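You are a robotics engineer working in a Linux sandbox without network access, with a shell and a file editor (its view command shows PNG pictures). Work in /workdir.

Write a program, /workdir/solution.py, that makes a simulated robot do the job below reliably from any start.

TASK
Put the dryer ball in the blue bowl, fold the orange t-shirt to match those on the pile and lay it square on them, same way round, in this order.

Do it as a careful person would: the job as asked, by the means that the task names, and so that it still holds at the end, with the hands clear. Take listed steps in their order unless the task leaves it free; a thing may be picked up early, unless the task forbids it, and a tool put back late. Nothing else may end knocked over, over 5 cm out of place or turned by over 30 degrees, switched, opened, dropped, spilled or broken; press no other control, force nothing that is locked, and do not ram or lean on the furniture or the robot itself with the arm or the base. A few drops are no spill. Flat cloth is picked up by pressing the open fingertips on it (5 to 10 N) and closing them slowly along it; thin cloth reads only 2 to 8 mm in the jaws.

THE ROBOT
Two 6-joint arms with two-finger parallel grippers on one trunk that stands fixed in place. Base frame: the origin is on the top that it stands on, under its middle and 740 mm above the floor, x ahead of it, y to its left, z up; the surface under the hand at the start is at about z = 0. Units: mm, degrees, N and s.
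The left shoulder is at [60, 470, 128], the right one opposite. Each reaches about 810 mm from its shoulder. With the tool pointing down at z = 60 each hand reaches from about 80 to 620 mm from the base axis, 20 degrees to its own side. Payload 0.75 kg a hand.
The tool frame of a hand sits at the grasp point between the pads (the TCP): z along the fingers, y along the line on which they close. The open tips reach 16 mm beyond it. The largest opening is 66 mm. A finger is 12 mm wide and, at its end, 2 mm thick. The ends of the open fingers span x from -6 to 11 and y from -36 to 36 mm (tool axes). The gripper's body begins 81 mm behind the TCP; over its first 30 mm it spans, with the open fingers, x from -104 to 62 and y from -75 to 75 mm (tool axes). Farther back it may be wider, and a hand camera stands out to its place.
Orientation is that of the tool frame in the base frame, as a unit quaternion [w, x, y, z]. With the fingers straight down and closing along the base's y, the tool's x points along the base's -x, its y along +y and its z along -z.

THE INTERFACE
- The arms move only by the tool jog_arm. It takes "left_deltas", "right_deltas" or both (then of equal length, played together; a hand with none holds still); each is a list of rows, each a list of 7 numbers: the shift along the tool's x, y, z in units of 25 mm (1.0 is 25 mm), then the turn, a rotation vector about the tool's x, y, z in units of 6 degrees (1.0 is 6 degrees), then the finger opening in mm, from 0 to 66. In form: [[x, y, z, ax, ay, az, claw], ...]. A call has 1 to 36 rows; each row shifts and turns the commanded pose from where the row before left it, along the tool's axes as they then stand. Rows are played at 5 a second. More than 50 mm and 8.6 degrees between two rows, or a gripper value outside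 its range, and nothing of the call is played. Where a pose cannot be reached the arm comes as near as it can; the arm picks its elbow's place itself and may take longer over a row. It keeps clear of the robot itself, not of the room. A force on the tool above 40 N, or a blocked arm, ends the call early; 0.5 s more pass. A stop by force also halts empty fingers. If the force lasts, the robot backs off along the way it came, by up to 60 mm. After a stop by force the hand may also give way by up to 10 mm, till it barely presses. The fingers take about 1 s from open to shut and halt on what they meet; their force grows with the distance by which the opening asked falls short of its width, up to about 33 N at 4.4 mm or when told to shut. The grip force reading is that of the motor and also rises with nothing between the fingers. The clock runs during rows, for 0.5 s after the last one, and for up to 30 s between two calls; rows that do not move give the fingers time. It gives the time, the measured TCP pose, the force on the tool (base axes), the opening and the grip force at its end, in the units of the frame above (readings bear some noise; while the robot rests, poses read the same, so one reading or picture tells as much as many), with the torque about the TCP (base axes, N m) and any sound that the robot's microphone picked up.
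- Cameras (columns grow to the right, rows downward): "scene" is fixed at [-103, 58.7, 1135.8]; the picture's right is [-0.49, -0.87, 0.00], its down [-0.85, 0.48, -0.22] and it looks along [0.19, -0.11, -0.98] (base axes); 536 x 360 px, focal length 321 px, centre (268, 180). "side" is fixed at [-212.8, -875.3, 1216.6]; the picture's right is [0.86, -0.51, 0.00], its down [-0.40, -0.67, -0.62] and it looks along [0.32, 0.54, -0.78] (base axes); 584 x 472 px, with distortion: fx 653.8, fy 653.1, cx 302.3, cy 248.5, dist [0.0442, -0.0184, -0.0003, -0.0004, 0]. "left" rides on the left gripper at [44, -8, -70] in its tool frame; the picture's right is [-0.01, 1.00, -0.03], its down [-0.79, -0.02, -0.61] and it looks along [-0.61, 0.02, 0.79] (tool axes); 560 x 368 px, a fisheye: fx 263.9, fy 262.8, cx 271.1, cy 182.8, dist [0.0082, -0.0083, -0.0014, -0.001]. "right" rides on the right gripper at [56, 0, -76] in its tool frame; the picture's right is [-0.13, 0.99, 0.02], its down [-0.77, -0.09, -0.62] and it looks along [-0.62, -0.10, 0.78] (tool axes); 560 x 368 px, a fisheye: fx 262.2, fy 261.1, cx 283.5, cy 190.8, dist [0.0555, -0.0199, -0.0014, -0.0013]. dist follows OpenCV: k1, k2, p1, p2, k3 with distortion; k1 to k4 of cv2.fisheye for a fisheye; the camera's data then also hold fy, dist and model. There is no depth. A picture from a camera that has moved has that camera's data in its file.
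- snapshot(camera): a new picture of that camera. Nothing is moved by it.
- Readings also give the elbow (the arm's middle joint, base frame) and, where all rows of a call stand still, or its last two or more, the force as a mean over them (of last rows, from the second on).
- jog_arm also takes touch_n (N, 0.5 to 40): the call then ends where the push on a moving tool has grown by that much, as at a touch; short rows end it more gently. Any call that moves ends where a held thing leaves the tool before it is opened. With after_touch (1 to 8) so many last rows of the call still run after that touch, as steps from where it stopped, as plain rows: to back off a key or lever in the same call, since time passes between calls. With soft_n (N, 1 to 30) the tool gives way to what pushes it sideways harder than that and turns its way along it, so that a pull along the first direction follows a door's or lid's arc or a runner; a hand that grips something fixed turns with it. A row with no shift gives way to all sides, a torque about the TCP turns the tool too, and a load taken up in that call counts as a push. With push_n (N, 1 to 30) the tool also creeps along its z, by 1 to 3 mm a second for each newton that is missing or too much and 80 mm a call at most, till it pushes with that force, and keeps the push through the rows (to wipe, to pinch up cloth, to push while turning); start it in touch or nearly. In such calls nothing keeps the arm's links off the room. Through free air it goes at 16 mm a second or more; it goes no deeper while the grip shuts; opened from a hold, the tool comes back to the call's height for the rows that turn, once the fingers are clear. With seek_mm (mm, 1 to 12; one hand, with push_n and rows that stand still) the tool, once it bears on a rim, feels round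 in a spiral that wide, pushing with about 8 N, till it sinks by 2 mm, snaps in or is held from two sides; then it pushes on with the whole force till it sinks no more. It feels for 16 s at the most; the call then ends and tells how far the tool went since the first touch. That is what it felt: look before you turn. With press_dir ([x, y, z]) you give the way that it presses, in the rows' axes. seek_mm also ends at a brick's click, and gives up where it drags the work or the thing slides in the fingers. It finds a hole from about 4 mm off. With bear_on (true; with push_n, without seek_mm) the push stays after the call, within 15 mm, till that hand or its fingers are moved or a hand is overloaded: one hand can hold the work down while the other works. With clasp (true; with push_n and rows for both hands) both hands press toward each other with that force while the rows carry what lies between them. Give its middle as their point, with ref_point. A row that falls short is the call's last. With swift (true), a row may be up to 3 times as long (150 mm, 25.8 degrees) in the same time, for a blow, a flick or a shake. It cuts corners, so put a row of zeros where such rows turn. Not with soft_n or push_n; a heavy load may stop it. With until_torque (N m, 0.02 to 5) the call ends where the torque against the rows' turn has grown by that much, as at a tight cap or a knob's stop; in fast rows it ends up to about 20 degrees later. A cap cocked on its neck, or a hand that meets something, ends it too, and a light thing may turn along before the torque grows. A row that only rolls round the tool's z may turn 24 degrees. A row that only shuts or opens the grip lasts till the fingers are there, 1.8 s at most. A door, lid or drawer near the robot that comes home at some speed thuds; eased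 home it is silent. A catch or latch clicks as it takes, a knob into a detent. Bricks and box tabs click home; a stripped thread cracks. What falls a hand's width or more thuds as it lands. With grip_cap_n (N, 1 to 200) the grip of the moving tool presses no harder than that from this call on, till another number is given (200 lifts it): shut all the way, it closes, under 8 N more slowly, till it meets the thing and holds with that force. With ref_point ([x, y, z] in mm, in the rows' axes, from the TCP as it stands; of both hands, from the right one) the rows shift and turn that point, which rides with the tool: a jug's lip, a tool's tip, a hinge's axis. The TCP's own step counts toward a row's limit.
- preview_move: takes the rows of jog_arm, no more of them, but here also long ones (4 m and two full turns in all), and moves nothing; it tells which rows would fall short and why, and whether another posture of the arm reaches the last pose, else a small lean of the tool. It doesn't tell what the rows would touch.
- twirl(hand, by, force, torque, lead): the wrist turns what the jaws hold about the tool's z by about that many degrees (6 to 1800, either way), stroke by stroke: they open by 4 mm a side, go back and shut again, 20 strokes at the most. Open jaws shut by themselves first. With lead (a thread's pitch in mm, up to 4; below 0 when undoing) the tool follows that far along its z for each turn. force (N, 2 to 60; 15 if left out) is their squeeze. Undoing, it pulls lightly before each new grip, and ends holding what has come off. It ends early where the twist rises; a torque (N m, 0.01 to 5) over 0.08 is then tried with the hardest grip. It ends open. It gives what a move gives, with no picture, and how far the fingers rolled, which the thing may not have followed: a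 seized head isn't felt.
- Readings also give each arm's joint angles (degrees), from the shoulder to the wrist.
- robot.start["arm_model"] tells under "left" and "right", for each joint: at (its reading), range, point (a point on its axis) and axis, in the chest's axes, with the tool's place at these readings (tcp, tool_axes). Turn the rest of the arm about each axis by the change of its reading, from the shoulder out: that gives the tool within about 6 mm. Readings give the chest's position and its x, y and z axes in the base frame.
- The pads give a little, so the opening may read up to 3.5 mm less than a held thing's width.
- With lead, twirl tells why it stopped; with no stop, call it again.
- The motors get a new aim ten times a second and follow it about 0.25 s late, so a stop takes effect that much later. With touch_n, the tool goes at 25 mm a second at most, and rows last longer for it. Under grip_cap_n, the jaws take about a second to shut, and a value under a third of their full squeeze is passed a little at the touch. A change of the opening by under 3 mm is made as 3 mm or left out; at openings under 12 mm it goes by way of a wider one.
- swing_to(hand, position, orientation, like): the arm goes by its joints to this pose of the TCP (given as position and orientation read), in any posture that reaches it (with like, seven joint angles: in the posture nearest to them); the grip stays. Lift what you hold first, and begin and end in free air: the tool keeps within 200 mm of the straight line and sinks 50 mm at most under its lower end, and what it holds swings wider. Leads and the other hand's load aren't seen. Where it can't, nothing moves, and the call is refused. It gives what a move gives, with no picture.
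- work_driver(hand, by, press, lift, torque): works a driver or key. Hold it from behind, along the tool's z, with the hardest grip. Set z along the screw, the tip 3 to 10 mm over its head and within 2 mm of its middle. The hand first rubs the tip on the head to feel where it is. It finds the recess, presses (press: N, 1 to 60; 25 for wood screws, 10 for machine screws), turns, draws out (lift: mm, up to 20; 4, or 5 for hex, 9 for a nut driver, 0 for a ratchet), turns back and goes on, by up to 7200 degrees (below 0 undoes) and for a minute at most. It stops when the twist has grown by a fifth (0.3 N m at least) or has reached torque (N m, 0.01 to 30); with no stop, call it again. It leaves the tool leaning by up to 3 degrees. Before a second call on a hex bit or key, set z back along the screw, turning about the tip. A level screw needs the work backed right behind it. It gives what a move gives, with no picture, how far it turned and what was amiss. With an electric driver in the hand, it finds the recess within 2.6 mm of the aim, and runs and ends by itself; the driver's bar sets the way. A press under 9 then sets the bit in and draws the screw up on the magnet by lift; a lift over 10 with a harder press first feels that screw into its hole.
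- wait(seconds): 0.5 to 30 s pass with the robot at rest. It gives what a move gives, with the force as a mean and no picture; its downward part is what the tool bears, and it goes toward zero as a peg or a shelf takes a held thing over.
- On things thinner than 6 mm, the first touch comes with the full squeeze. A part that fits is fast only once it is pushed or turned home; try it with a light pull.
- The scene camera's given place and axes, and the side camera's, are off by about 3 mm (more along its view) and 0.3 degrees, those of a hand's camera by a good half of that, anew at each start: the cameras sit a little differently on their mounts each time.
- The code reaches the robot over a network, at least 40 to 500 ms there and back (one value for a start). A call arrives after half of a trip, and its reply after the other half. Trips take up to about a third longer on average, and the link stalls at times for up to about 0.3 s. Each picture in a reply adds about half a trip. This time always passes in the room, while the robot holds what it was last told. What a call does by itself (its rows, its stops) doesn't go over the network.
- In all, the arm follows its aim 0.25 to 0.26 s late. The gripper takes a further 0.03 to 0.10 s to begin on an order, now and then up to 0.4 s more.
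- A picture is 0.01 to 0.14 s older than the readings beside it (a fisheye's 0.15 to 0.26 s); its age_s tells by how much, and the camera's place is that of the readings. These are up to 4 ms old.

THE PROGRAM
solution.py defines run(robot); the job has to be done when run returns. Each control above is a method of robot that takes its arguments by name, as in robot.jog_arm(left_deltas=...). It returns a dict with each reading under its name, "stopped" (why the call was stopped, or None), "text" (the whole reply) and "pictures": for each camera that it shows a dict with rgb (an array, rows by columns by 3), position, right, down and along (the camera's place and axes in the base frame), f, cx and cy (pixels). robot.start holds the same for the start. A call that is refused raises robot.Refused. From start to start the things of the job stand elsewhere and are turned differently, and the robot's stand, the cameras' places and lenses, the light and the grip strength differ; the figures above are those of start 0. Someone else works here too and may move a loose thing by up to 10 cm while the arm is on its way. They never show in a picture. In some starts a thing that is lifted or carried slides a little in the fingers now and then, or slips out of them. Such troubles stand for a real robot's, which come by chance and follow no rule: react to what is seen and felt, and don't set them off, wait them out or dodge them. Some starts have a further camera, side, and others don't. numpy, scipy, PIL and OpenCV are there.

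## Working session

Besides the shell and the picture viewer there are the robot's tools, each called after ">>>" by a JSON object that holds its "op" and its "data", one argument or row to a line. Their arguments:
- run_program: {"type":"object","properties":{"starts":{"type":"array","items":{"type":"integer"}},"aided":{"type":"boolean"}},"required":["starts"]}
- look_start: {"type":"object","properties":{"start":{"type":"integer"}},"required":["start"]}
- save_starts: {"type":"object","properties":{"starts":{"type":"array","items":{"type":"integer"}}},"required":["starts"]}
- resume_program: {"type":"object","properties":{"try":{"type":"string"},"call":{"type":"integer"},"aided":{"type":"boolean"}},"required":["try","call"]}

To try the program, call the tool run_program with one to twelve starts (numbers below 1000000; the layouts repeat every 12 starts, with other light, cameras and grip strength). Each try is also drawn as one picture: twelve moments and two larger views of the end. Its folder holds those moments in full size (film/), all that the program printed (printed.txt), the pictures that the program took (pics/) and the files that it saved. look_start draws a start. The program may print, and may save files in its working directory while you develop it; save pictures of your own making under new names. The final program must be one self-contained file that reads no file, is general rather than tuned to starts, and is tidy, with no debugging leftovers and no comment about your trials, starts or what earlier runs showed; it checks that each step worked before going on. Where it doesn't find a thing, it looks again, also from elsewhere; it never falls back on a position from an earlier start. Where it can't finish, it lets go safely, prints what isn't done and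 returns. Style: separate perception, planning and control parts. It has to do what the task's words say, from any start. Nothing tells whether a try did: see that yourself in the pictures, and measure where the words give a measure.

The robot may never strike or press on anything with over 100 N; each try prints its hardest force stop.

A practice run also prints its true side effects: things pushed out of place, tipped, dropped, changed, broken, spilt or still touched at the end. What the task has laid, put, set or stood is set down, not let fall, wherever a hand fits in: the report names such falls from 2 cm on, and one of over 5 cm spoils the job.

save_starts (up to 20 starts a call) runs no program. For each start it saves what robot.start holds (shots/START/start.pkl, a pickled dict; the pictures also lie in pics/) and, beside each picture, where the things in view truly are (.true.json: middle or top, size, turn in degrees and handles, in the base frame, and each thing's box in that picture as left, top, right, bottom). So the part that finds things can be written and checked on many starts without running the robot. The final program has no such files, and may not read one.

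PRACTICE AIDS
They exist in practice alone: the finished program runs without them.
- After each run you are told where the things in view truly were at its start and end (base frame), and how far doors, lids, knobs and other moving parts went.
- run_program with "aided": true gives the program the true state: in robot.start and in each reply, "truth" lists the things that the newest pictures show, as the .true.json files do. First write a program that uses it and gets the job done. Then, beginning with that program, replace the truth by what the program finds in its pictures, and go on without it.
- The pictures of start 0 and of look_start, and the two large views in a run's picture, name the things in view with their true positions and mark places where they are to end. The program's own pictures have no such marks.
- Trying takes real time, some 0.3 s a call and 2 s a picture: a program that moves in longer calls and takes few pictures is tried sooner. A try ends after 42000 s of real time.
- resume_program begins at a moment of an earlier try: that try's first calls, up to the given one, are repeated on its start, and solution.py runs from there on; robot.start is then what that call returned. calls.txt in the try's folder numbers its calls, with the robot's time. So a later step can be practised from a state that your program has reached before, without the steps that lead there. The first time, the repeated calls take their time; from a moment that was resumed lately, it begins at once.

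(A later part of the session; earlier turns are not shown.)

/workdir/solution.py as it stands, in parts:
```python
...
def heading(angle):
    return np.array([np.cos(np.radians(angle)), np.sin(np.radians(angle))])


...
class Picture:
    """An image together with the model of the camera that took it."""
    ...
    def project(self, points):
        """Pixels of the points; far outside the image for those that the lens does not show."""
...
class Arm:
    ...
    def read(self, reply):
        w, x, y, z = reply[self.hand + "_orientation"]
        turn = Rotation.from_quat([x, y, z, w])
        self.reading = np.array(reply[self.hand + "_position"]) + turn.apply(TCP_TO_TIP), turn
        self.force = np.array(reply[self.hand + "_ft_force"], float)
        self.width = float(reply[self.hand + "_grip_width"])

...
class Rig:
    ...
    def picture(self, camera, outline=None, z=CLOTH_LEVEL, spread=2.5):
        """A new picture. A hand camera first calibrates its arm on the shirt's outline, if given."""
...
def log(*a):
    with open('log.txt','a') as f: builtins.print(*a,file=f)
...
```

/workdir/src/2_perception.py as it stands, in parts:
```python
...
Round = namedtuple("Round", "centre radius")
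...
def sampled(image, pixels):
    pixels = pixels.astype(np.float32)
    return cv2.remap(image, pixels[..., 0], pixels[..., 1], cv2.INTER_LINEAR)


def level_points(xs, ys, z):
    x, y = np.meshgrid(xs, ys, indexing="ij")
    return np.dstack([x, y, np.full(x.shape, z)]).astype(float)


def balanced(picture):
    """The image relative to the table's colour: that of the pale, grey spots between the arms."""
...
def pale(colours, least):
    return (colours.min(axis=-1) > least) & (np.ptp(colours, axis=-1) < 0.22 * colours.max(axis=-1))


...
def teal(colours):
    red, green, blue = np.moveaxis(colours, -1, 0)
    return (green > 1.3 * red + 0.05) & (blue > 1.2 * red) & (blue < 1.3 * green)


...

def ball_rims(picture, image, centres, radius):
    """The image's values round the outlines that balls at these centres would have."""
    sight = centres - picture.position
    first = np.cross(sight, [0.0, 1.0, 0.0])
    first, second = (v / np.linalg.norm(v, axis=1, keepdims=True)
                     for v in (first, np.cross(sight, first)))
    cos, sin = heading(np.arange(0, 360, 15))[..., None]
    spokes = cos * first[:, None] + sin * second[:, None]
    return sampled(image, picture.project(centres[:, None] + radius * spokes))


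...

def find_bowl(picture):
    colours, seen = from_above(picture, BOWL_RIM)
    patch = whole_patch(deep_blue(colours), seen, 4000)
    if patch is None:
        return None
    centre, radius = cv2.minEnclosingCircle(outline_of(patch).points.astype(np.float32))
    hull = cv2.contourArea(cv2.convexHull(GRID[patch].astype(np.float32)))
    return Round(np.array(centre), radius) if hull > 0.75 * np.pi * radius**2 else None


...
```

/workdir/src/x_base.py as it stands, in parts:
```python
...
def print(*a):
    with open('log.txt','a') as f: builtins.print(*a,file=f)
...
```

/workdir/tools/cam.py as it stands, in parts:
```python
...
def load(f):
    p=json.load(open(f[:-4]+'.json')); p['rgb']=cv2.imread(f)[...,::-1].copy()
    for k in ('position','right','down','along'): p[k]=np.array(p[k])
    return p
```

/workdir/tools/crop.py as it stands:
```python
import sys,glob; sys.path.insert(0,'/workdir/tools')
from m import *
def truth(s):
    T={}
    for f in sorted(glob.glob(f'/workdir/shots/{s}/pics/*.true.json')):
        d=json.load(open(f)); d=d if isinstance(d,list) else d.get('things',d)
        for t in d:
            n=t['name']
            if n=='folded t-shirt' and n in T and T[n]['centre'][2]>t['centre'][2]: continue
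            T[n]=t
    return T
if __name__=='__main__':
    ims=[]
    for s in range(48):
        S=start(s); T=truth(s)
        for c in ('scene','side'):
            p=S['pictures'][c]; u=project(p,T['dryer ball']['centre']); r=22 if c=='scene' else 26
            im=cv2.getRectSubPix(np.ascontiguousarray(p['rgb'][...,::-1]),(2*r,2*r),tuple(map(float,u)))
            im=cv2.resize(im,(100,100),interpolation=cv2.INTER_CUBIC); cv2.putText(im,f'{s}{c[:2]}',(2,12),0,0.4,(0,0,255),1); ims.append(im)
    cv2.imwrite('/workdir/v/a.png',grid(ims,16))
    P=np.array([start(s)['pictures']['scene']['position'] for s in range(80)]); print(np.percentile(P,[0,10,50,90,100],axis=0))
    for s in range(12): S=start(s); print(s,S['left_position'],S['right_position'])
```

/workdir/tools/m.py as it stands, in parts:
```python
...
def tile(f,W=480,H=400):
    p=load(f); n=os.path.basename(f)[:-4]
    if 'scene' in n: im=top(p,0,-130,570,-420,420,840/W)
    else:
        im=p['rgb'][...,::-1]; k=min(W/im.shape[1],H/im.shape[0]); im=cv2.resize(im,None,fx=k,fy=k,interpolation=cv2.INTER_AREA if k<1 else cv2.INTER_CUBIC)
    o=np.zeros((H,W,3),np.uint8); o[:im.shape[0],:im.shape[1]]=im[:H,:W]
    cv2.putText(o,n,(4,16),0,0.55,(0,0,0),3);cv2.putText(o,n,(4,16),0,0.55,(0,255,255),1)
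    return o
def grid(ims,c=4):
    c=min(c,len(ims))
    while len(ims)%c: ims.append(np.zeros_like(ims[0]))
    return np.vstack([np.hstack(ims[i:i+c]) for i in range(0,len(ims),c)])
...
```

>>> {"op": "run_program", "data": {
  "starts": [12,49,2,3,16,65,6,55,32,9,10,59],
  "aided": true
}}

```text
start 12: the program ran to its end; ended at 93 s after 62 calls; force stops 0; side effects: none; picture: runs/010_start12/film.png
truly, at the start (base frame, mm): dryer ball middle [100.0, 258.0, 27.0], turned 71.0 degrees; blue bowl top [272.0, -494.0, 3.0], turned 97.0 degrees; orange t-shirt middle [270.0, -110.0, 20.0], its own corners (two of the hem, then the upper outer ends) [[311.0, -109.0, 2.0], [319.0, -85.0, 1.0], [238.0, -19.0, 1.0], [392.0, -172.0, 1.0]], the middle of its top edge [281.0, -158.0, 1.0], 28% lying open; enamel bowl middle [272.0, -494.0, 19.0], turned 97.0 degrees; folded t-shirt middle [336.0, 383.0, 51.0], turned 91.0 degrees; folded t-shirt middle [328.0, 375.0, 30.0], turned 92.0 degrees; folded t-shirt middle [334.0, 384.0, 10.0], turned 89.0 degrees
truly, at the end (base frame, mm): dryer ball middle [268.0, -489.0, 31.0], turned -17.0 degrees; blue bowl top [272.0, -494.0, 3.0], turned 97.0 degrees; orange t-shirt middle [270.0, -110.0, 20.0], its own corners (two of the hem, then the upper outer ends) [[311.0, -109.0, 2.0], [319.0, -85.0, 1.0], [238.0, -19.0, 1.0], [392.0, -172.0, 1.0]], the middle of its top edge [281.0, -158.0, 1.0], 28% lying open; folded t-shirt middle [336.0, 383.0, 51.0], turned 91.0 degrees; folded t-shirt middle [328.0, 375.0, 30.0], turned 92.0 degrees; enamel bowl middle [272.0, -494.0, 19.0], turned 97.0 degrees; folded t-shirt middle [334.0, 384.0, 10.0], turned 89.0 degrees; side brush middle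 [265.0, 832.0, 41.0], turned 88.0 degrees; side brush middle [105.0, 838.0, 41.0], turned 88.0 degrees
True

start 49: the program ran to its end; ended at 64 s after 39 calls; force stops 1, the hardest at 80 N; side effects: none; picture: runs/010_start49/film.png
truly, at the start (base frame, mm): dryer ball middle [56.0, 201.0, 26.0], turned -123.0 degrees; blue bowl top [237.0, -402.0, 3.0], turned 83.0 degrees; orange t-shirt middle [157.0, -86.0, 20.0], its own corners (two of the hem, then the upper outer ends) [[199.0, -91.0, 2.0], [209.0, -69.0, 0.0], [139.0, 9.0, 0.0], [269.0, -166.0, 1.0]], the middle of its top edge [161.0, -135.0, 0.0], 28% lying open; enamel bowl middle [237.0, -402.0, 20.0], turned 83.0 degrees; folded t-shirt middle [291.0, 293.0, 51.0], turned 96.0 degrees; folded t-shirt middle [285.0, 283.0, 30.0], turned 97.0 degrees; folded t-shirt middle [289.0, 289.0, 9.0], turned 95.0 degrees; side brush middle [284.0, 767.0, 39.0], turned 84.0 degrees
truly, at the end (base frame, mm): dryer ball middle [56.0, 201.0, 26.0], turned -123.0 degrees; blue bowl top [237.0, -402.0, 3.0], turned 83.0 degrees; orange t-shirt middle [157.0, -86.0, 20.0], its own corners (two of the hem, then the upper outer ends) [[199.0, -91.0, 2.0], [209.0, -69.0, 0.0], [139.0, 9.0, 0.0], [269.0, -166.0, 1.0]], the middle of its top edge [161.0, -135.0, 0.0], 28% lying open; enamel bowl middle [237.0, -402.0, 20.0], turned 83.0 degrees; folded t-shirt middle [291.0, 293.0, 51.0], turned 96.0 degrees; folded t-shirt middle [285.0, 283.0, 30.0], turned 97.0 degrees; folded t-shirt middle [289.0, 289.0, 9.0], turned 95.0 degrees; side brush middle [284.0, 767.0, 39.0], turned 84.0 degrees; side brush middle [125.0, 784.0, 39.0], turned 84.0 degrees
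a move was cut short (stopped in row 21 (left hand): the force on the tool passed its limit at 80 N (the readings are from after the stop); the commanded pose is now the measured one)
False

start 2: the program ran to its end; ended at 114 s after 66 calls; force stops 0; side effects: none; picture: runs/010_start2/film.png
truly, at the start (base frame, mm): dryer ball middle [105.0, 292.0, 21.0], turned 118.0 degrees; blue bowl top [294.0, -416.0, -2.0], turned 52.0 degrees; orange t-shirt middle [205.0, -49.0, 15.0], its own corners (two of the hem, then the upper outer ends) [[239.0, -72.0, -4.0], [259.0, -58.0, -4.0], [233.0, 43.0, -5.0], [267.0, -171.0, -4.0]], the middle of its top edge [185.0, -94.0, -5.0], 29% lying open; enamel bowl middle [294.0, -416.0, 13.0], turned 52.0 degrees; folded t-shirt middle [301.0, 358.0, 46.0], turned 93.0 degrees; folded t-shirt middle [294.0, 351.0, 25.0], turned 95.0 degrees; folded t-shirt middle [300.0, 360.0, 4.0], turned 92.0 degrees
truly, at the end (base frame, mm): dryer ball middle [289.0, -408.0, 25.0], turned 45.0 degrees; blue bowl top [294.0, -415.0, -2.0], turned 53.0 degrees; orange t-shirt middle [205.0, -49.0, 15.0], its own corners (two of the hem, then the upper outer ends) [[239.0, -72.0, -4.0], [259.0, -58.0, -4.0], [233.0, 43.0, -5.0], [267.0, -171.0, -4.0]], the middle of its top edge [185.0, -94.0, -5.0], 29% lying open; folded t-shirt middle [301.0, 358.0, 46.0], turned 93.0 degrees; enamel bowl middle [294.0, -415.0, 13.0], turned 53.0 degrees; folded t-shirt middle [294.0, 351.0, 25.0], turned 95.0 degrees; folded t-shirt middle [300.0, 360.0, 4.0], turned 92.0 degrees
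True

start 3: the program ran to its end; ended at 107 s after 68 calls; force stops 0; side effects: none; picture: runs/010_start3/film.png
truly, at the start (base frame, mm): dryer ball middle [18.0, 328.0, 21.0], turned -59.0 degrees; blue bowl top [158.0, -292.0, 0.0], turned 103.0 degrees; orange t-shirt middle [242.0, -38.0, 17.0], its own corners (two of the hem, then the upper outer ends) [[281.0, -51.0, -1.0], [296.0, -32.0, -2.0], [244.0, 59.0, -3.0], [334.0, -139.0, -2.0]], the middle of its top edge [235.0, -86.0, -3.0], 29% lying open; folded t-shirt middle [233.0, 254.0, 48.0], turned 107.0 degrees; folded t-shirt middle [229.0, 243.0, 27.0], turned 108.0 degrees; folded t-shirt middle [232.0, 250.0, 6.0], turned 105.0 degrees; enamel bowl middle [158.0, -292.0, 17.0], turned 103.0 degrees
truly, at the end (base frame, mm): dryer ball middle [155.0, -295.0, 25.0], turned -58.0 degrees; blue bowl top [158.0, -292.0, 0.0], turned 103.0 degrees; orange t-shirt middle [242.0, -38.0, 17.0], its own corners (two of the hem, then the upper outer ends) [[281.0, -51.0, -1.0], [296.0, -32.0, -2.0], [244.0, 59.0, -3.0], [334.0, -139.0, -2.0]], the middle of its top edge [235.0, -86.0, -3.0], 29% lying open; folded t-shirt middle [233.0, 254.0, 48.0], turned 107.0 degrees; folded t-shirt middle [229.0, 243.0, 27.0], turned 108.0 degrees; folded t-shirt middle [232.0, 250.0, 6.0], turned 105.0 degrees; enamel bowl middle [158.0, -292.0, 17.0], turned 103.0 degrees
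True

start 16: the program ran to its end; ended at 110 s after 62 calls; force stops 0; side effects: none; picture: runs/010_start16/film.png
truly, at the start (base frame, mm): dryer ball middle [73.0, 311.0, 24.0], turned 72.0 degrees; blue bowl top [357.0, -252.0, 4.0], turned 75.0 degrees; orange t-shirt middle [249.0, 45.0, 21.0], its own corners (two of the hem, then the upper outer ends) [[280.0, 17.0, 2.0], [301.0, 28.0, 1.0], [290.0, 132.0, 1.0], [293.0, -85.0, 2.0]], the middle of its top edge [224.0, 3.0, 1.0], 28% lying open; enamel bowl middle [357.0, -252.0, 20.0], turned 75.0 degrees; folded t-shirt middle [284.0, 332.0, 52.0], turned 89.0 degrees; folded t-shirt middle [276.0, 326.0, 31.0], turned 90.0 degrees; folded t-shirt middle [283.0, 334.0, 10.0], turned 88.0 degrees
truly, at the end (base frame, mm): dryer ball middle [359.0, -249.0, 28.0], turned 40.0 degrees; blue bowl top [357.0, -252.0, 4.0], turned 75.0 degrees; orange t-shirt middle [249.0, 45.0, 21.0], its own corners (two of the hem, then the upper outer ends) [[280.0, 17.0, 2.0], [301.0, 28.0, 1.0], [290.0, 132.0, 1.0], [293.0, -85.0, 2.0]], the middle of its top edge [224.0, 3.0, 1.0], 28% lying open; folded t-shirt middle [284.0, 332.0, 52.0], turned 89.0 degrees; folded t-shirt middle [276.0, 326.0, 31.0], turned 90.0 degrees; folded t-shirt middle [283.0, 334.0, 10.0], turned 88.0 degrees; enamel bowl middle [357.0, -252.0, 20.0], turned 75.0 degrees
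True

start 65: the program ran to its end; ended at 122 s after 67 calls; force stops 0; side effects: none; picture: runs/010_start65/film.png
truly, at the start (base frame, mm): dryer ball middle [72.0, 268.0, 24.0], turned 17.0 degrees; blue bowl top [266.0, -323.0, 2.0], turned 69.0 degrees; orange t-shirt middle [296.0, -90.0, 18.0], its own corners (two of the hem, then the upper outer ends) [[328.0, -117.0, 0.0], [349.0, -104.0, -1.0], [333.0, -1.0, -1.0], [346.0, -218.0, -1.0]], the middle of its top edge [272.0, -133.0, -1.0], 29% lying open; enamel bowl middle [266.0, -323.0, 17.0], turned 69.0 degrees; folded t-shirt middle [307.0, 313.0, 50.0], turned 84.0 degrees; folded t-shirt middle [301.0, 312.0, 28.0], turned 85.0 degrees; folded t-shirt middle [308.0, 320.0, 8.0], turned 82.0 degrees
truly, at the end (base frame, mm): dryer ball middle [132.0, 9.0, 24.0], turned 22.0 degrees; blue bowl top [266.0, -323.0, 2.0], turned 69.0 degrees; orange t-shirt middle [296.0, -90.0, 18.0], its own corners (two of the hem, then the upper outer ends) [[328.0, -117.0, 0.0], [349.0, -104.0, -1.0], [333.0, -1.0, -1.0], [346.0, -218.0, -1.0]], the middle of its top edge [272.0, -133.0, -1.0], 29% lying open; folded t-shirt middle [307.0, 313.0, 50.0], turned 84.0 degrees; folded t-shirt middle [301.0, 312.0, 28.0], turned 85.0 degrees; enamel bowl middle [266.0, -323.0, 17.0], turned 69.0 degrees; folded t-shirt middle [308.0, 320.0, 8.0], turned 82.0 degrees; side brush middle [228.0, 834.0, 35.0], turned 89.0 degrees
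the dryer ball was not found
False

start 6: the program ran to its end; ended at 65 s after 46 calls; force stops 0; side effects: none; picture: runs/010_start6/film.png
truly, at the start (base frame, mm): dryer ball middle [23.0, 187.0, 17.0], turned -88.0 degrees; blue bowl top [365.0, -310.0, -6.0], turned 94.0 degrees; orange t-shirt middle [180.0, -134.0, 11.0], its own corners (two of the hem, then the upper outer ends) [[211.0, -162.0, -7.0], [232.0, -150.0, -8.0], [219.0, -46.0, -9.0], [226.0, -264.0, -8.0]], the middle of its top edge [155.0, -177.0, -8.0], 28% lying open; enamel bowl middle [365.0, -310.0, 11.0], turned 94.0 degrees; folded t-shirt middle [312.0, 358.0, 42.0], turned 102.0 degrees; folded t-shirt middle [307.0, 350.0, 21.0], turned 103.0 degrees; folded t-shirt middle [311.0, 355.0, 0.0], turned 100.0 degrees
truly, at the end (base frame, mm): dryer ball middle [23.0, 187.0, 17.0], turned -88.0 degrees; blue bowl top [365.0, -310.0, -6.0], turned 94.0 degrees; orange t-shirt middle [180.0, -134.0, 11.0], its own corners (two of the hem, then the upper outer ends) [[211.0, -162.0, -7.0], [232.0, -150.0, -8.0], [219.0, -46.0, -9.0], [226.0, -264.0, -8.0]], the middle of its top edge [155.0, -177.0, -8.0], 28% lying open; folded t-shirt middle [312.0, 358.0, 42.0], turned 102.0 degrees; folded t-shirt middle [307.0, 350.0, 21.0], turned 103.0 degrees; folded t-shirt middle [311.0, 355.0, 0.0], turned 100.0 degrees; enamel bowl middle [365.0, -310.0, 11.0], turned 94.0 degrees
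a move was cut short (out of reach)
False

start 55: the program crashed; ended at 49 s after 20 calls; force stops 0; side effects: none; picture: runs/010_start55/film.png
truly, at the start (base frame, mm): dryer ball middle [33.0, 269.0, 16.0], turned -140.0 degrees; blue bowl top [150.0, -222.0, -6.0], turned 103.0 degrees; orange t-shirt middle [242.0, 55.0, 11.0], its own corners (two of the hem, then the upper outer ends) [[281.0, 40.0, -7.0], [297.0, 59.0, -8.0], [248.0, 151.0, -9.0], [330.0, -50.0, -8.0]], the middle of its top edge [233.0, 7.0, -8.0], 29% lying open; folded t-shirt middle [318.0, 385.0, 42.0], turned 100.0 degrees; folded t-shirt middle [312.0, 374.0, 21.0], turned 101.0 degrees; folded t-shirt middle [316.0, 382.0, 0.0], turned 98.0 degrees; enamel bowl middle [150.0, -222.0, 9.0], turned 103.0 degrees
truly, at the end (base frame, mm): dryer ball middle [33.0, 269.0, 16.0], turned -140.0 degrees; blue bowl top [150.0, -222.0, -6.0], turned 103.0 degrees; orange t-shirt middle [242.0, 55.0, 11.0], its own corners (two of the hem, then the upper outer ends) [[281.0, 40.0, -7.0], [297.0, 59.0, -8.0], [248.0, 151.0, -9.0], [330.0, -50.0, -8.0]], the middle of its top edge [233.0, 7.0, -8.0], 29% lying open; folded t-shirt middle [318.0, 385.0, 42.0], turned 100.0 degrees; folded t-shirt middle [312.0, 374.0, 21.0], turned 101.0 degrees; folded t-shirt middle [316.0, 382.0, 0.0], turned 98.0 degrees; enamel bowl middle [150.0, -222.0, 9.0], turned 103.0 degrees
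Traceback (most recent call last):
  File "solution.py", line 892, in run
    j.survey(); log('edge',j.room.edge)
    ~~~~~~~~^^
  File "solution.py", line 795, in survey
    pile = self.search(find_pile, "the pile", 1)
  File "solution.py", line 774, in search
    raise Setback(f"{name} was not found")
<run_path>.Setback: the pile was not found

start 32: the program ran to its end; ended at 102 s after 63 calls; force stops 0; side effects: none; picture: runs/010_start32/film.png
truly, at the start (base frame, mm): dryer ball middle [11.0, 204.0, 25.0], turned -77.0 degrees; blue bowl top [224.0, -253.0, 3.0], turned 101.0 degrees; orange t-shirt middle [243.0, 22.0, 20.0], its own corners (two of the hem, then the upper outer ends) [[284.0, 13.0, 1.0], [297.0, 34.0, 0.0], [236.0, 118.0, 0.0], [346.0, -69.0, 1.0]], the middle of its top edge [242.0, -27.0, 0.0], 29% lying open; enamel bowl middle [224.0, -253.0, 19.0], turned 101.0 degrees; folded t-shirt middle [305.0, 393.0, 51.0], turned 89.0 degrees; folded t-shirt middle [297.0, 386.0, 30.0], turned 90.0 degrees; folded t-shirt middle [305.0, 394.0, 9.0], turned 88.0 degrees
truly, at the end (base frame, mm): dryer ball middle [220.0, -250.0, 29.0], turned -84.0 degrees; blue bowl top [223.0, -253.0, 3.0], turned 101.0 degrees; orange t-shirt middle [243.0, 22.0, 20.0], its own corners (two of the hem, then the upper outer ends) [[284.0, 13.0, 1.0], [297.0, 34.0, 0.0], [236.0, 118.0, 0.0], [346.0, -69.0, 1.0]], the middle of its top edge [242.0, -27.0, 0.0], 29% lying open; folded t-shirt middle [305.0, 393.0, 51.0], turned 89.0 degrees; folded t-shirt middle [297.0, 386.0, 30.0], turned 90.0 degrees; folded t-shirt middle [305.0, 394.0, 9.0], turned 88.0 degrees; enamel bowl middle [223.0, -253.0, 19.0], turned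 101.0 degrees
True

start 9: the program ran to its end; ended at 139 s after 74 calls; force stops 0; side effects: none; picture: runs/010_start9/film.png
truly, at the start (base frame, mm): dryer ball middle [-4.0, 279.0, 23.0], turned 82.0 degrees; blue bowl top [240.0, -349.0, 2.0], turned 61.0 degrees; orange t-shirt middle [230.0, 13.0, 19.0], its own corners (two of the hem, then the upper outer ends) [[270.0, 0.0, 1.0], [285.0, 20.0, -1.0], [231.0, 109.0, -1.0], [325.0, -87.0, 0.0]], the middle of its top edge [225.0, -36.0, -1.0], 29% lying open; enamel bowl middle [240.0, -349.0, 18.0], turned 61.0 degrees; folded t-shirt middle [204.0, 274.0, 50.0], turned 92.0 degrees; folded t-shirt middle [196.0, 268.0, 29.0], turned 93.0 degrees; folded t-shirt middle [204.0, 277.0, 8.0], turned 90.0 degrees
truly, at the end (base frame, mm): dryer ball middle [235.0, -341.0, 27.0], turned 62.0 degrees; blue bowl top [240.0, -349.0, 2.0], turned 62.0 degrees; orange t-shirt middle [230.0, 13.0, 19.0], its own corners (two of the hem, then the upper outer ends) [[270.0, 0.0, 1.0], [285.0, 20.0, -1.0], [231.0, 109.0, -1.0], [325.0, -87.0, 0.0]], the middle of its top edge [225.0, -36.0, -1.0], 29% lying open; enamel bowl middle [240.0, -349.0, 18.0], turned 62.0 degrees; folded t-shirt middle [204.0, 274.0, 50.0], turned 92.0 degrees; folded t-shirt middle [196.0, 268.0, 29.0], turned 93.0 degrees; folded t-shirt middle [204.0, 277.0, 8.0], turned 90.0 degrees
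True

start 10: the program ran to its end; ended at 94 s after 65 calls; force stops 0; side effects: none; picture: runs/010_start10/film.png
truly, at the start (base frame, mm): dryer ball middle [-5.0, 331.0, 19.0], turned 40.0 degrees; blue bowl top [257.0, -308.0, -2.0], turned 53.0 degrees; orange t-shirt middle [179.0, -21.0, 15.0], its own corners (two of the hem, then the upper outer ends) [[221.0, -27.0, -3.0], [232.0, -6.0, -4.0], [165.0, 74.0, -5.0], [289.0, -104.0, -4.0]], the middle of its top edge [182.0, -70.0, -4.0], 29% lying open; enamel bowl middle [257.0, -308.0, 15.0], turned 53.0 degrees; folded t-shirt middle [281.0, 317.0, 46.0], turned 80.0 degrees; folded t-shirt middle [275.0, 320.0, 25.0], turned 81.0 degrees; folded t-shirt middle [282.0, 324.0, 4.0], turned 79.0 degrees
truly, at the end (base frame, mm): dryer ball middle [245.0, -300.0, 23.0], turned 81.0 degrees; blue bowl top [252.0, -305.0, -2.0], turned 53.0 degrees; orange t-shirt middle [179.0, -21.0, 15.0], its own corners (two of the hem, then the upper outer ends) [[221.0, -27.0, -3.0], [232.0, -6.0, -4.0], [165.0, 74.0, -5.0], [289.0, -104.0, -4.0]], the middle of its top edge [182.0, -70.0, -4.0], 29% lying open; folded t-shirt middle [281.0, 317.0, 46.0], turned 80.0 degrees; folded t-shirt middle [275.0, 320.0, 25.0], turned 81.0 degrees; folded t-shirt middle [282.0, 324.0, 4.0], turned 79.0 degrees; enamel bowl middle [252.0, -305.0, 15.0], turned 53.0 degrees
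True

start 59: the program ran to its end; ended at 63 s after 43 calls; force stops 0; side effects: none; picture: runs/010_start59/film.png
truly, at the start (base frame, mm): dryer ball middle [52.0, 163.0, 23.0], turned 119.0 degrees; blue bowl top [221.0, -325.0, 0.0], turned 64.0 degrees; orange t-shirt middle [160.0, -83.0, 17.0], its own corners (two of the hem, then the upper outer ends) [[192.0, -110.0, -1.0], [213.0, -98.0, -3.0], [197.0, 6.0, -3.0], [210.0, -211.0, -2.0]], the middle of its top edge [136.0, -127.0, -3.0], 29% lying open; folded t-shirt middle [272.0, 296.0, 48.0], turned 105.0 degrees; folded t-shirt middle [267.0, 287.0, 27.0], turned 106.0 degrees; enamel bowl middle [221.0, -325.0, 17.0], turned 64.0 degrees; folded t-shirt middle [271.0, 292.0, 6.0], turned 104.0 degrees
truly, at the end (base frame, mm): dryer ball middle [52.0, 163.0, 23.0], turned 119.0 degrees; blue bowl top [221.0, -325.0, 0.0], turned 64.0 degrees; orange t-shirt middle [160.0, -83.0, 17.0], its own corners (two of the hem, then the upper outer ends) [[192.0, -110.0, -1.0], [213.0, -98.0, -3.0], [197.0, 6.0, -3.0], [210.0, -211.0, -2.0]], the middle of its top edge [136.0, -127.0, -3.0], 29% lying open; folded t-shirt middle [272.0, 296.0, 48.0], turned 105.0 degrees; folded t-shirt middle [267.0, 287.0, 27.0], turned 106.0 degrees; enamel bowl middle [221.0, -325.0, 17.0], turned 64.0 degrees; folded t-shirt middle [271.0, 292.0, 6.0], turned 104.0 degrees
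the dryer ball is no longer where it was
False
```

```bash
cd /workdir && for s in 49 6 59 65; do echo == $s; grep -v "park\|feel_table\|view" runs/010_start$s/log.txt | grep -v truth | sed 's/np.float64//g' | cut -c1-330 | tail -n +3 | head -24 | grep -v "cal \|<module>/run"; done; grep -h "feel_table" runs/010_start12/log.txt | cut -c1-100
```

```text
== 49
found the blue bowl Round(centre=array([ 235.9, -401.2]), radius=56.8062858581543)
edge F([451.5 -47.5],-6.0)
spot [342.   0.]
found the blue bowl Round(centre=array([ 236.2, -401. ]), radius=56.961544036865234)
   ball 0.82 Round(centre=array([-174.9,  551.4]), radius=(29.0))
found the dryer ball Round(centre=array([-174.9,  551.4]), radius=(29.0))
[25 38s/32] put_ball_in_bowl/pick_ball l[-121 544 99] e[53 -7 27] F[-1 0 -1] w66.0 L2
   !! ['stopped in row 21 (left hand): the force on the tool passed its limit at 80 N (the readings are from after the stop); the commanded pose is now the measured one']
found bowl Round(centre=array([ 236.2, -401.2]), radius=56.79827117919922)
== 6
found the blue bowl Round(centre=array([ 358.5, -302.7]), radius=53.91425704956055)
edge F([467.1 -28.6],-3.5)
spot [126.  26.]
found the blue bowl Round(centre=array([ 358.5, -302.8]), radius=53.90873718261719)
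   ball 0.75 Round(centre=array([-180. ,  545.1]), radius=(29.0))
found the dryer ball Round(centre=array([-180. ,  545.1]), radius=(29.0))
[32 41s/35] put_ball_in_bowl/pick_ball l[-104 534 101] e[ 76 -11 29] F[ 4 -1 -1] w65.9 L3
   !! ["left hand out of reach, approached as far as the arm can: row 18 (row 18: the arm would meet the robot's body; short by 5.0 mm and 2.0 degrees)"]
found bowl Round(centre=array([ 358.5, -302.7]), radius=53.91411590576172)
== 59
found the blue bowl Round(centre=array([ 223.6, -324. ]), radius=57.429481506347656)
edge F([412.9  50.7],7.0)
spot [290.  32.]
found the blue bowl Round(centre=array([ 223.6, -324. ]), radius=57.42501449584961)
   ball 0.91 Round(centre=array([ 56.5, 164.3]), radius=(27.0))
found the dryer ball Round(centre=array([ 56.5, 164.3]), radius=(27.0))
[28 39s/34] put_ball_in_bowl/pick_ball r[ 60 163 69] e[ 3 -2 -3] F[ 0 -17 -2] w65.6 L17
   ball 0.73 Round(centre=array([ 48.6, 164.4]), radius=(27.0))
found bowl Round(centre=array([ 223.6, -323.8]), radius=57.48107147216797)
== 65
found the blue bowl Round(centre=array([ 259.3, -323.8]), radius=60.33635330200195)
edge F([466.   -4.1],-0.5)
spot [126.   0.]
found the blue bowl Round(centre=array([ 259.4, -323.7]), radius=60.368831634521484)
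   ball 0.78 Round(centre=array([ 70. , 266.4]), radius=(25.0))
found the dryer ball Round(centre=array([ 70. , 266.4]), radius=(25.0))
[26 39s/33] put_ball_in_bowl/pick_ball l[ 73 265 76] e[ 3 -1 4] F[0 0 3] w66.1 L1
   ball 0.86 Round(centre=array([ 65.7, 259.2]), radius=(26.0))
[28 42s/36] put_ball_in_bowl/pick_ball l[ 66 257 13] e[ 3 -3 3] F[ 0 -1 4] w66.1 L1
[29 43s/38] put_ball_in_bowl/pick_ball l[ 66 258 12] e[ 3 -3 2] F[-1 -1 7] w51.7 L1
[30 48s/42] put_ball_in_bowl/carry_ball l[126 -1 76] e[ 0 -1 6] F[ 0 -3 3] w51.7 L1
[31 49s/44] set_ball_down/press l[127 -1 12] e[ 1 -2 6] F[-1 -1 5] w51.7 L1
[32 50s/45] set_ball_down/press l[127 -1 12] e[ 1 -3 8] F[-1 5 10] w51.7 L1
[33 52s/46] put_ball_in_bowl/set_ball_down l[127 -2 9] e[ 1 -3 4] F[ 0 -2 3] w65.5 L1
[34 53s/48] put_ball_in_bowl/set_ball_down l[127 4 51] e[ 1 3 -13] F[ 0 -1 -5] w65.5 L1
   true ball [132.0, 9.0, 24.0]
   ball 0.74 Round(centre=array([205.6, -70.7]), radius=(27.0))
[37 61s/54] put_ball_in_bowl/search l[286 308 285] e[0 1 2] F[1 0 3] w65.5 L45
   ball 0.6 Round(centre=array([-139.9,  372.1]), radius=(28.0))
[40 69s/61] put_ball_in_bowl/search l[ 32 234 281] e[-1 4 -1] F[-2 5 -4] w65.5 L44
   ball 0.59 Round(centre=array([182.1, 396.5]), radius=(29.0))
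[43 76s/67] put_ball_in_bowl/search l[257 33 284] e[1 5 1] F[-10 10 -7] w65.5 L45
   ball 0.7 Round(centre=array([192. , 440.1]), radius=(29.0))
[46 84s/73] put_ball_in_bowl/search r[256 -87 282] e[-1 -1 0] F[-6 -6 -4] w66.1 L44
[6 9s/9] run/feel_table l[124 -2 28] e[-2 -2 4] F[ 1 -1 3] w20.0 L1
[7 10s/9] run/feel_table l[124 -2 19] e[-2 -2 5] F[ 0 -1 4] w20.0 L1
[8 10s/10] run/feel_table l[125 -2 15] e[-1 -2 5] F[ 0 -1 3] w20.0 L1
[9 11s/10] run/feel_table l[125 -2 12] e[-1 -2 6] F[ 0 -1 3] w20.0 L1
[10 12s/11] run/feel_table l[125 -3 7] e[-1 -3 5] F[ 0 -1 2] w20.0 L1
[11 13s/12] run/feel_table l[125 -3 4] e[-1 -3 6] F[ 0 -2 3] w20.0 L1
[12 13s/12] run/feel_table l[125 -2 0] e[-1 -2 6] F[0 0 2] w20.0 L1
[13 14s/13] run/feel_table l[125 -2 -2] e[-1 -2 8] F[-1 0 9] w20.0 L1
[15 23s/19] run/feel_table r[127 -2 23] e[ 1 -2 -1] F[0 1 3] w20.0 L1
[16 23s/19] run/feel_table r[128 -3 13] e[ 2 -3 -1] F[0 2 4] w20.0 L1
[17 24s/20] run/feel_table r[128 -2 9] e[ 2 -2 -1] F[0 1 3] w20.0 L1
[18 25s/21] run/feel_table r[128 -2 5] e[ 2 -2 -1] F[0 2 3] w20.0 L1
[19 26s/21] run/feel_table r[128 -2 3] e[ 2 -2 1] F[ 0 -1 8] w19.8 L1
[20 27s/22] run/feel_table r[128 -2 3] e[ 2 -2 5] F[-1 -3 14] w19.8 L1
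```

```bash
cd /workdir && python - <<'E'
import sys; sys.path.insert(0,'tools')
from m import *
fs=[]
def w(s): return [f for f in sorted(glob.glob(f'runs/010_start{s}/pics/*.png')) if ('left' in f or 'right' in f) and '/000_' not in f]
fs=w(55)[:3]+w(59)[:3]+w(65)[:4]+w(12)[:4]+w(6)[:2]
cv2.imwrite('v/a.png',grid([tile(f,400,265) for f in fs],4))
E
ls runs/010_start49/film
```

```text
00_0s.png
01_3s.png
02_3s.png
03_9s.png
04_23s.png
05_31s.png
06_32s.png
07_33s.png
08_44s.png
09_45s.png
10_54s.png
11_64s.png
```

View /workdir/v/a.png

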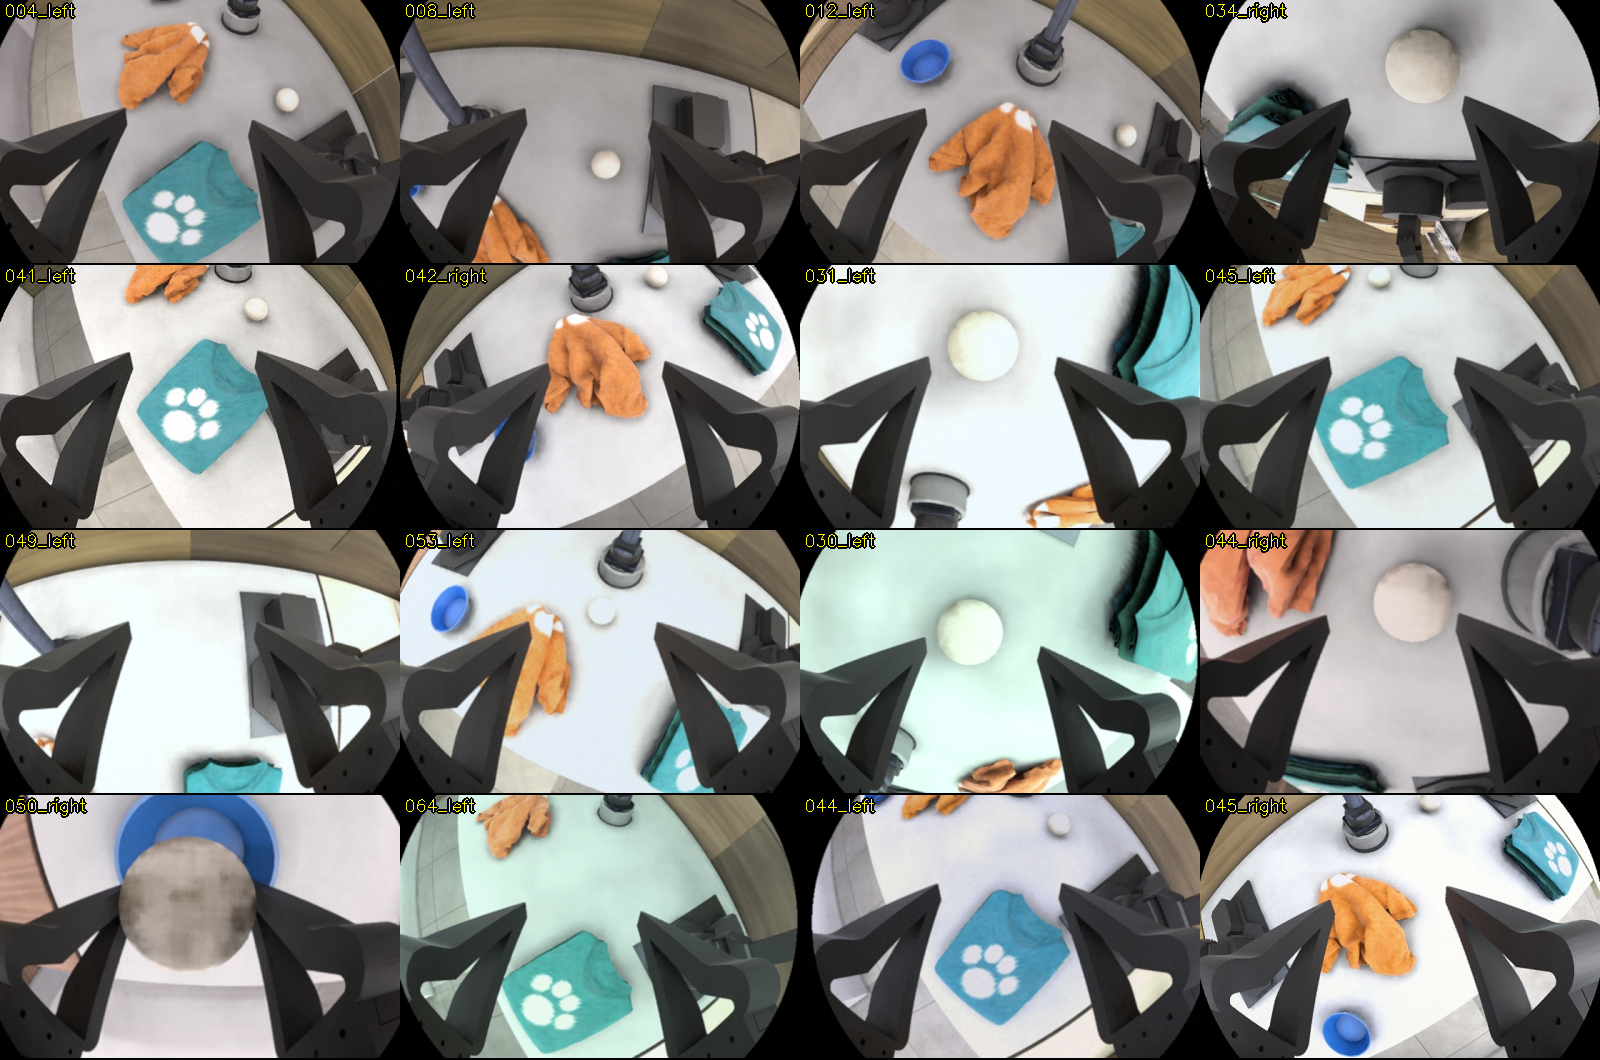

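```bash
cd /workdir && ls runs/010_start65/pics | head -30 | tail -12; python - <<'E'
s=open('src/2_perception.py').read()
a=s.index('def ball_rims('); b=s.index('def find_bowl(')
s=s[:a]+'''def ball_rims(picture, image, centres, radius, step=15):
    """The image's values round the outlines that balls at these centres would have."""
    sight = centres - picture.position
    first = np.cross(sight, [0.0, 1.0, 0.0])
    first, second = (v / np.linalg.norm(v, axis=1, keepdims=True)
                     for v in (first, np.cross(sight, first)))
    cos, sin = heading(np.arange(0, 360, step))[..., None]
    spokes = cos * first[:, None] + sin * second[:, None]
    return sampled(image, picture.project(centres[:, None] + radius * spokes))


def fit_ball(picture, light, rough):
    """The ball near a rough place, and how much of its outline shows as a truly round edge."""
    band = max(1.5, 1.2 * np.linalg.norm(rough - picture.position) / picture.focal[0])
    near, fits = np.arange(-9, 9.1, 1.0), []
    for radius in np.arange(23.0, 31.0):
        centres = level_points(rough[0] + near, rough[1] + near, radius).reshape(-1, 3)
        inner, rim, outer = (ball_rims(picture, light, centres, radius + offset, 7.5)
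                             for offset in (-band, 0, band))
        across = np.linalg.norm(inner - outer, axis=2)
        along = np.linalg.norm(np.roll(rim, 1, axis=1) - np.roll(rim, -1, axis=1), axis=2)
        along *= band / (radius * np.radians(7.5))
        scores = np.mean(across**2 / (across**2 + 9 * along**2 + 0.02**2), axis=1)
        fits.append((scores.max(), Round(centres[np.argmax(scores), :2], radius)))
    return max(fits, key=lambda fit: fit[0])


def find_ball(picture):
    """The ball on the open table: a pale disc that stands out from the shadow round it."""
    colours = cv2.GaussianBlur(balanced(picture), (0, 0), 1.0)
    light = np.log(colours + 0.05)
    centres = level_points(range(-160, 500, 5), range(-560, 560, 5), 26).reshape(-1, 3)
    centres = centres[(np.abs(centres[:, 1]) < 400) | (centres[:, 0] > 160)]
    for fitting, radius, share in ((pale(colours, 0.75), 10, 0.8), (pale(colours, 0.35), 38, 0.4),
                                   (~teal(colours), 38, 0.8)):
        shares = ball_rims(picture, fitting.astype(np.float32), centres, radius).mean(axis=1)
        centres = centres[shares > share]
        if not len(centres):
            return None
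    inner, outer = (ball_rims(picture, light[..., 0], centres, radius) for radius in (19, 33))
    centres, fits = centres[np.argsort(-np.percentile(inner - outer, 25, axis=1))], []
    while len(centres) and len(fits) < 6:
        fits.append(fit_ball(picture, light, centres[0]))
        centres = centres[np.linalg.norm(centres - centres[0], axis=1) > 12]
    score, ball = max(fits, key=lambda fit: fit[0])
    log("   ball", round(float(score), 2), ball.centre); find_ball.fits = fits
    return ball if score > 0.6 else None


'''+s[b:]
open('src/2_perception.py','w').write(s)
E
./mk; cat > /tmp/t/b.py <<'E'
import sys; sys.path[:0]=['/workdir','/workdir/tools']
from crop import *
import solution as S, time,re
from multiprocessing import Pool
jobs=[(f'/workdir/shots/{s}/pics/000_scene.png',[truth(s)['dryer ball']['centre']]) for s in range(80)]
for d in glob.glob('/workdir/runs/010_*'):
    balls=[eval(x) for x in re.findall(r'true ball (.*)',open(d+'/log.txt').read())]
    fs=sorted(glob.glob(d+'/pics/*.png'))[4:]
    jobs+=[(f,balls) for f in [f for f in fs if 'scene' not in f]+[f for f in fs if 'scene' in f][5:7]]
def f(j):
    S.find_ball.fits=[]; p=S.Picture(load(j[0])); S.find_ball(p)
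    ok=lambda b:min(np.linalg.norm(b.centre-np.array(t[:2])) for t in j[1])<(20 if 'scene' in j[0] else 55)
    t=max([s for s,b in S.find_ball.fits if ok(b)],default=0); w=max([(s,b.centre.round()) for s,b in S.find_ball.fits if not ok(b)],default=(0,0),key=lambda x:x[0])
    return j[0][9:].replace('/pics','').replace('runs/010_start','r')[:-4],t,w
cv2.setNumThreads(1)
with Pool(2) as P: R=P.map(f,jobs)
print(len(R),'true',np.histogram([r[1] for r in R],np.arange(0,1.01,.1))[0],'false',np.histogram([r[2][0] for r in R],np.arange(0,1.01,.1))[0])
print([(r[0],round(float(r[1]),2)) for r in R if 0.3<r[1]<0.75 or (r[1]<=.3 and 'scene' in r[0])])
print([(r[0],round(float(r[2][0]),2),r[2][1].tolist()) for r in R if r[2][0]>0.55])
E
cd /tmp/t; time python b.py
```

```text
028_scene.json
028_scene.png
029_scene.json
029_scene.png
031_left.json
031_left.png
043_scene.json
043_scene.png
045_left.json
045_left.png
049_left.json
049_left.png
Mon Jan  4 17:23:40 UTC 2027
210 true [67  0  0  7  2  2  5 18 45 64] false [ 0  0  1 49 59 74 23  3  1  0]
[('shots/6/000_scene', 0.0), ('shots/53/000_scene', 0.7), ('shots/59/000_scene', 0.75), ('shots/65/000_scene', 0.0), ('shots/71/000_scene', 0.0), ('shots/77/000_scene', 0.6), ('shots/78/000_scene', 0.0), ('r16/066_right', 0.35), ('r16/069_left', 0.37), ('r16/070_right', 0.39), ('r16/073_right', 0.35), ('r32/069_left', 0.42), ('r32/070_right', 0.33), ('r65/045_left', 0.74), ('r65/028_scene', 0.67), ('r65/029_scene', 0.68), ('r6/044_left', 0.72), ('r6/051_left', 0.58), ('r6/035_scene', 0.0), ('r6/036_scene', 0.0), ('r49/044_left', 0.49), ('r3/052_right', 0.72), ('r55/020_right', 0.35), ('r59/034_right', 0.69), ('r59/042_right', 0.64), ('r59/048_left', 0.5), ('r12/071_left', 0.31)]
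[('shots/0/000_scene', 0.57, [199.0, -161.0]), ('shots/1/000_scene', 0.56, [69.0, -126.0]), ('shots/2/000_scene', 0.57, [115.0, -44.0]), ('shots/3/000_scene', 0.59, [357.0, -116.0]), ('shots/4/000_scene', 0.57, [167.0, 72.0]), ('shots/5/000_scene', 0.62, [213.0, -67.0]), ('shots/7/000_scene', 0.63, [155.0, 49.0]), ('shots/9/000_scene', 0.6, [133.0, -1.0]), ('shots/10/000_scene', 0.62, [91.0, -48.0]), ('shots/11/000_scene', 0.62, [78.0, -68.0]), ('shots/13/000_scene', 0.67, [83.0, -124.0]), ('shots/16/000_scene', 0.57, [163.0, 67.0]), ('shots/20/000_scene', 0.61, [158.0, -2.0]), ('shots/21/000_scene', 0.57, [154.0, -6.0]), ('shots/22/000_scene', 0.7, [357.0, 301.0]), ('shots/23/000_scene', 0.78, [339.0, 323.0]), ('shots/24/000_scene', 0.58, [204.0, -166.0]), ('shots/25/000_scene', 0.61, [63.0, -113.0]), ('shots/27/000_scene', 0.58, [150.0, -47.0]), ('shots/28/000_scene', 0.57, [164.0, 65.0]), ('shots/31/000_scene', 0.57, [146.0, 43.0]), ('shots/32/000_scene', 0.57, [146.0, -12.0]), ('shots/34/000_scene', 0.58, [92.0, -62.0]), ('shots/35/000_scene', 0.58, [68.0, -66.0]), ('shots/36/000_scene', 0.57, [199.0, -162.0]), ('shots/37/000_scene', 0.58, [72.0, -127.0]), ('shots/38/000_scene', 0.55, [116.0, -35.0]), ('shots/39/000_scene', 0.57, [154.0, -58.0]), ('shots/40/000_scene', 0.64, [361.0, 346.0]), ('shots/41/000_scene', 0.57, [206.0, -66.0]), ('shots/42/000_scene', 0.59, [81.0, -113.0]), ('shots/43/000_scene', 0.63, [149.0, 46.0]), ('shots/44/000_scene', 0.6, [154.0, -4.0]), ('shots/45/000_scene', 0.61, [143.0, 2.0]), ('shots/47/000_scene', 0.57, [79.0, -71.0]), ('shots/48/000_scene', 0.57, [189.0, -159.0]), ('shots/49/000_scene', 0.56, [68.0, -127.0]), ('shots/50/000_scene', 0.61, [383.0, -440.0]), ('shots/55/000_scene', 0.62, [150.0, 44.0]), ('shots/57/000_scene', 0.87,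 [283.0, 282.0]), ('shots/58/000_scene', 0.76, [348.0, 319.0]), ('shots/59/000_scene', 0.57, [69.0, -63.0]), ('shots/61/000_scene', 0.59, [72.0, -117.0]), ('shots/63/000_scene', 0.57, [147.0, -60.0]), ('shots/64/000_scene', 0.59, [163.0, 76.0]), ('shots/67/000_scene', 0.62, [154.0, 53.0]), ('shots/68/000_scene', 0.6, [157.0, -3.0]), ('shots/70/000_scene', 0.6, [96.0, -50.0]), ('shots/71/000_scene', 0.56, [75.0, -65.0]), ('shots/72/000_scene', 0.56, [199.0, -167.0]), ('shots/76/000_scene', 0.62, [166.0, 74.0]), ('shots/78/000_scene', 0.58, [88.0, -113.0]), ('r16/065_left', 0.56, [133.0, -5.0]), ('r16/030_scene', 0.58, [161.0, 68.0]), ('r16/031_scene', 0.57, [161.0, 68.0]), ('r32/032_scene', 0.58, [145.0, -13.0]), ('r32/033_scene', 0.58, [145.0, -13.0]), ('r65/029_scene', 0.59, [209.0, -70.0]), ('r49/042_right', 0.62, [78.0, -116.0]), ('r49/027_scene', 0.6, [501.0, 548.0]), ('r49/028_scene', 0.59, [501.0, 548.0]), ('r10/031_scene', 0.62, [91.0, -48.0]), ('r10/032_scene', 0.62, [91.0, -48.0]), ('r2/035_scene', 0.57, [116.0, -46.0]), ('r2/036_scene', 0.58, [116.0, -46.0]), ('r3/058_right', 0.56, [341.0, -111.0]), ('r3/034_scene', 0.58, [157.0, -52.0]), ('r3/035_scene', 0.58, [153.0, -48.0]), ('r55/020_right', 0.63, [15.0, 323.0]), ('r59/031_scene', 0.57, [70.0, -63.0]), ('r59/038_scene', 0.56, [74.0, -63.0]), ('r12/027_scene', 0.61, [204.0, -156.0]), ('r12/028_scene', 0.6, [204.0, -156.0]), ('r9/008_left', 0.57, [172.0, -106.0])]
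real	0m47.208s
user	1m25.427s
sys	0m6.575s
```

```bash
cd /workdir && python - <<'E'
import sys; sys.path.insert(0,'tools')
from crop import *
ims=[]
L=[(f'shots/{s}/pics/000_scene.png',truth(s)['dryer ball']['centre'],30) for s in (6,53,59,65,71,77,78)]+[('runs/010_start65/pics/043_scene.png',[132,9,24],30),('runs/010_start59/pics/034_right.png',[52,163,23],90),('runs/010_start6/pics/044_left.png',[23,187,17],45)]
for f,c,r in L:
    p=load(f); u=project(p,c)
    im=cv2.getRectSubPix(np.ascontiguousarray(p['rgb'][...,::-1]),(2*r,2*r),tuple(map(float,u)))
    ims.append(cv2.resize(im,(160,160),interpolation=cv2.INTER_CUBIC))
cv2.imwrite('v/a.png',grid(ims,10))
E
```

```text
(no output)
```

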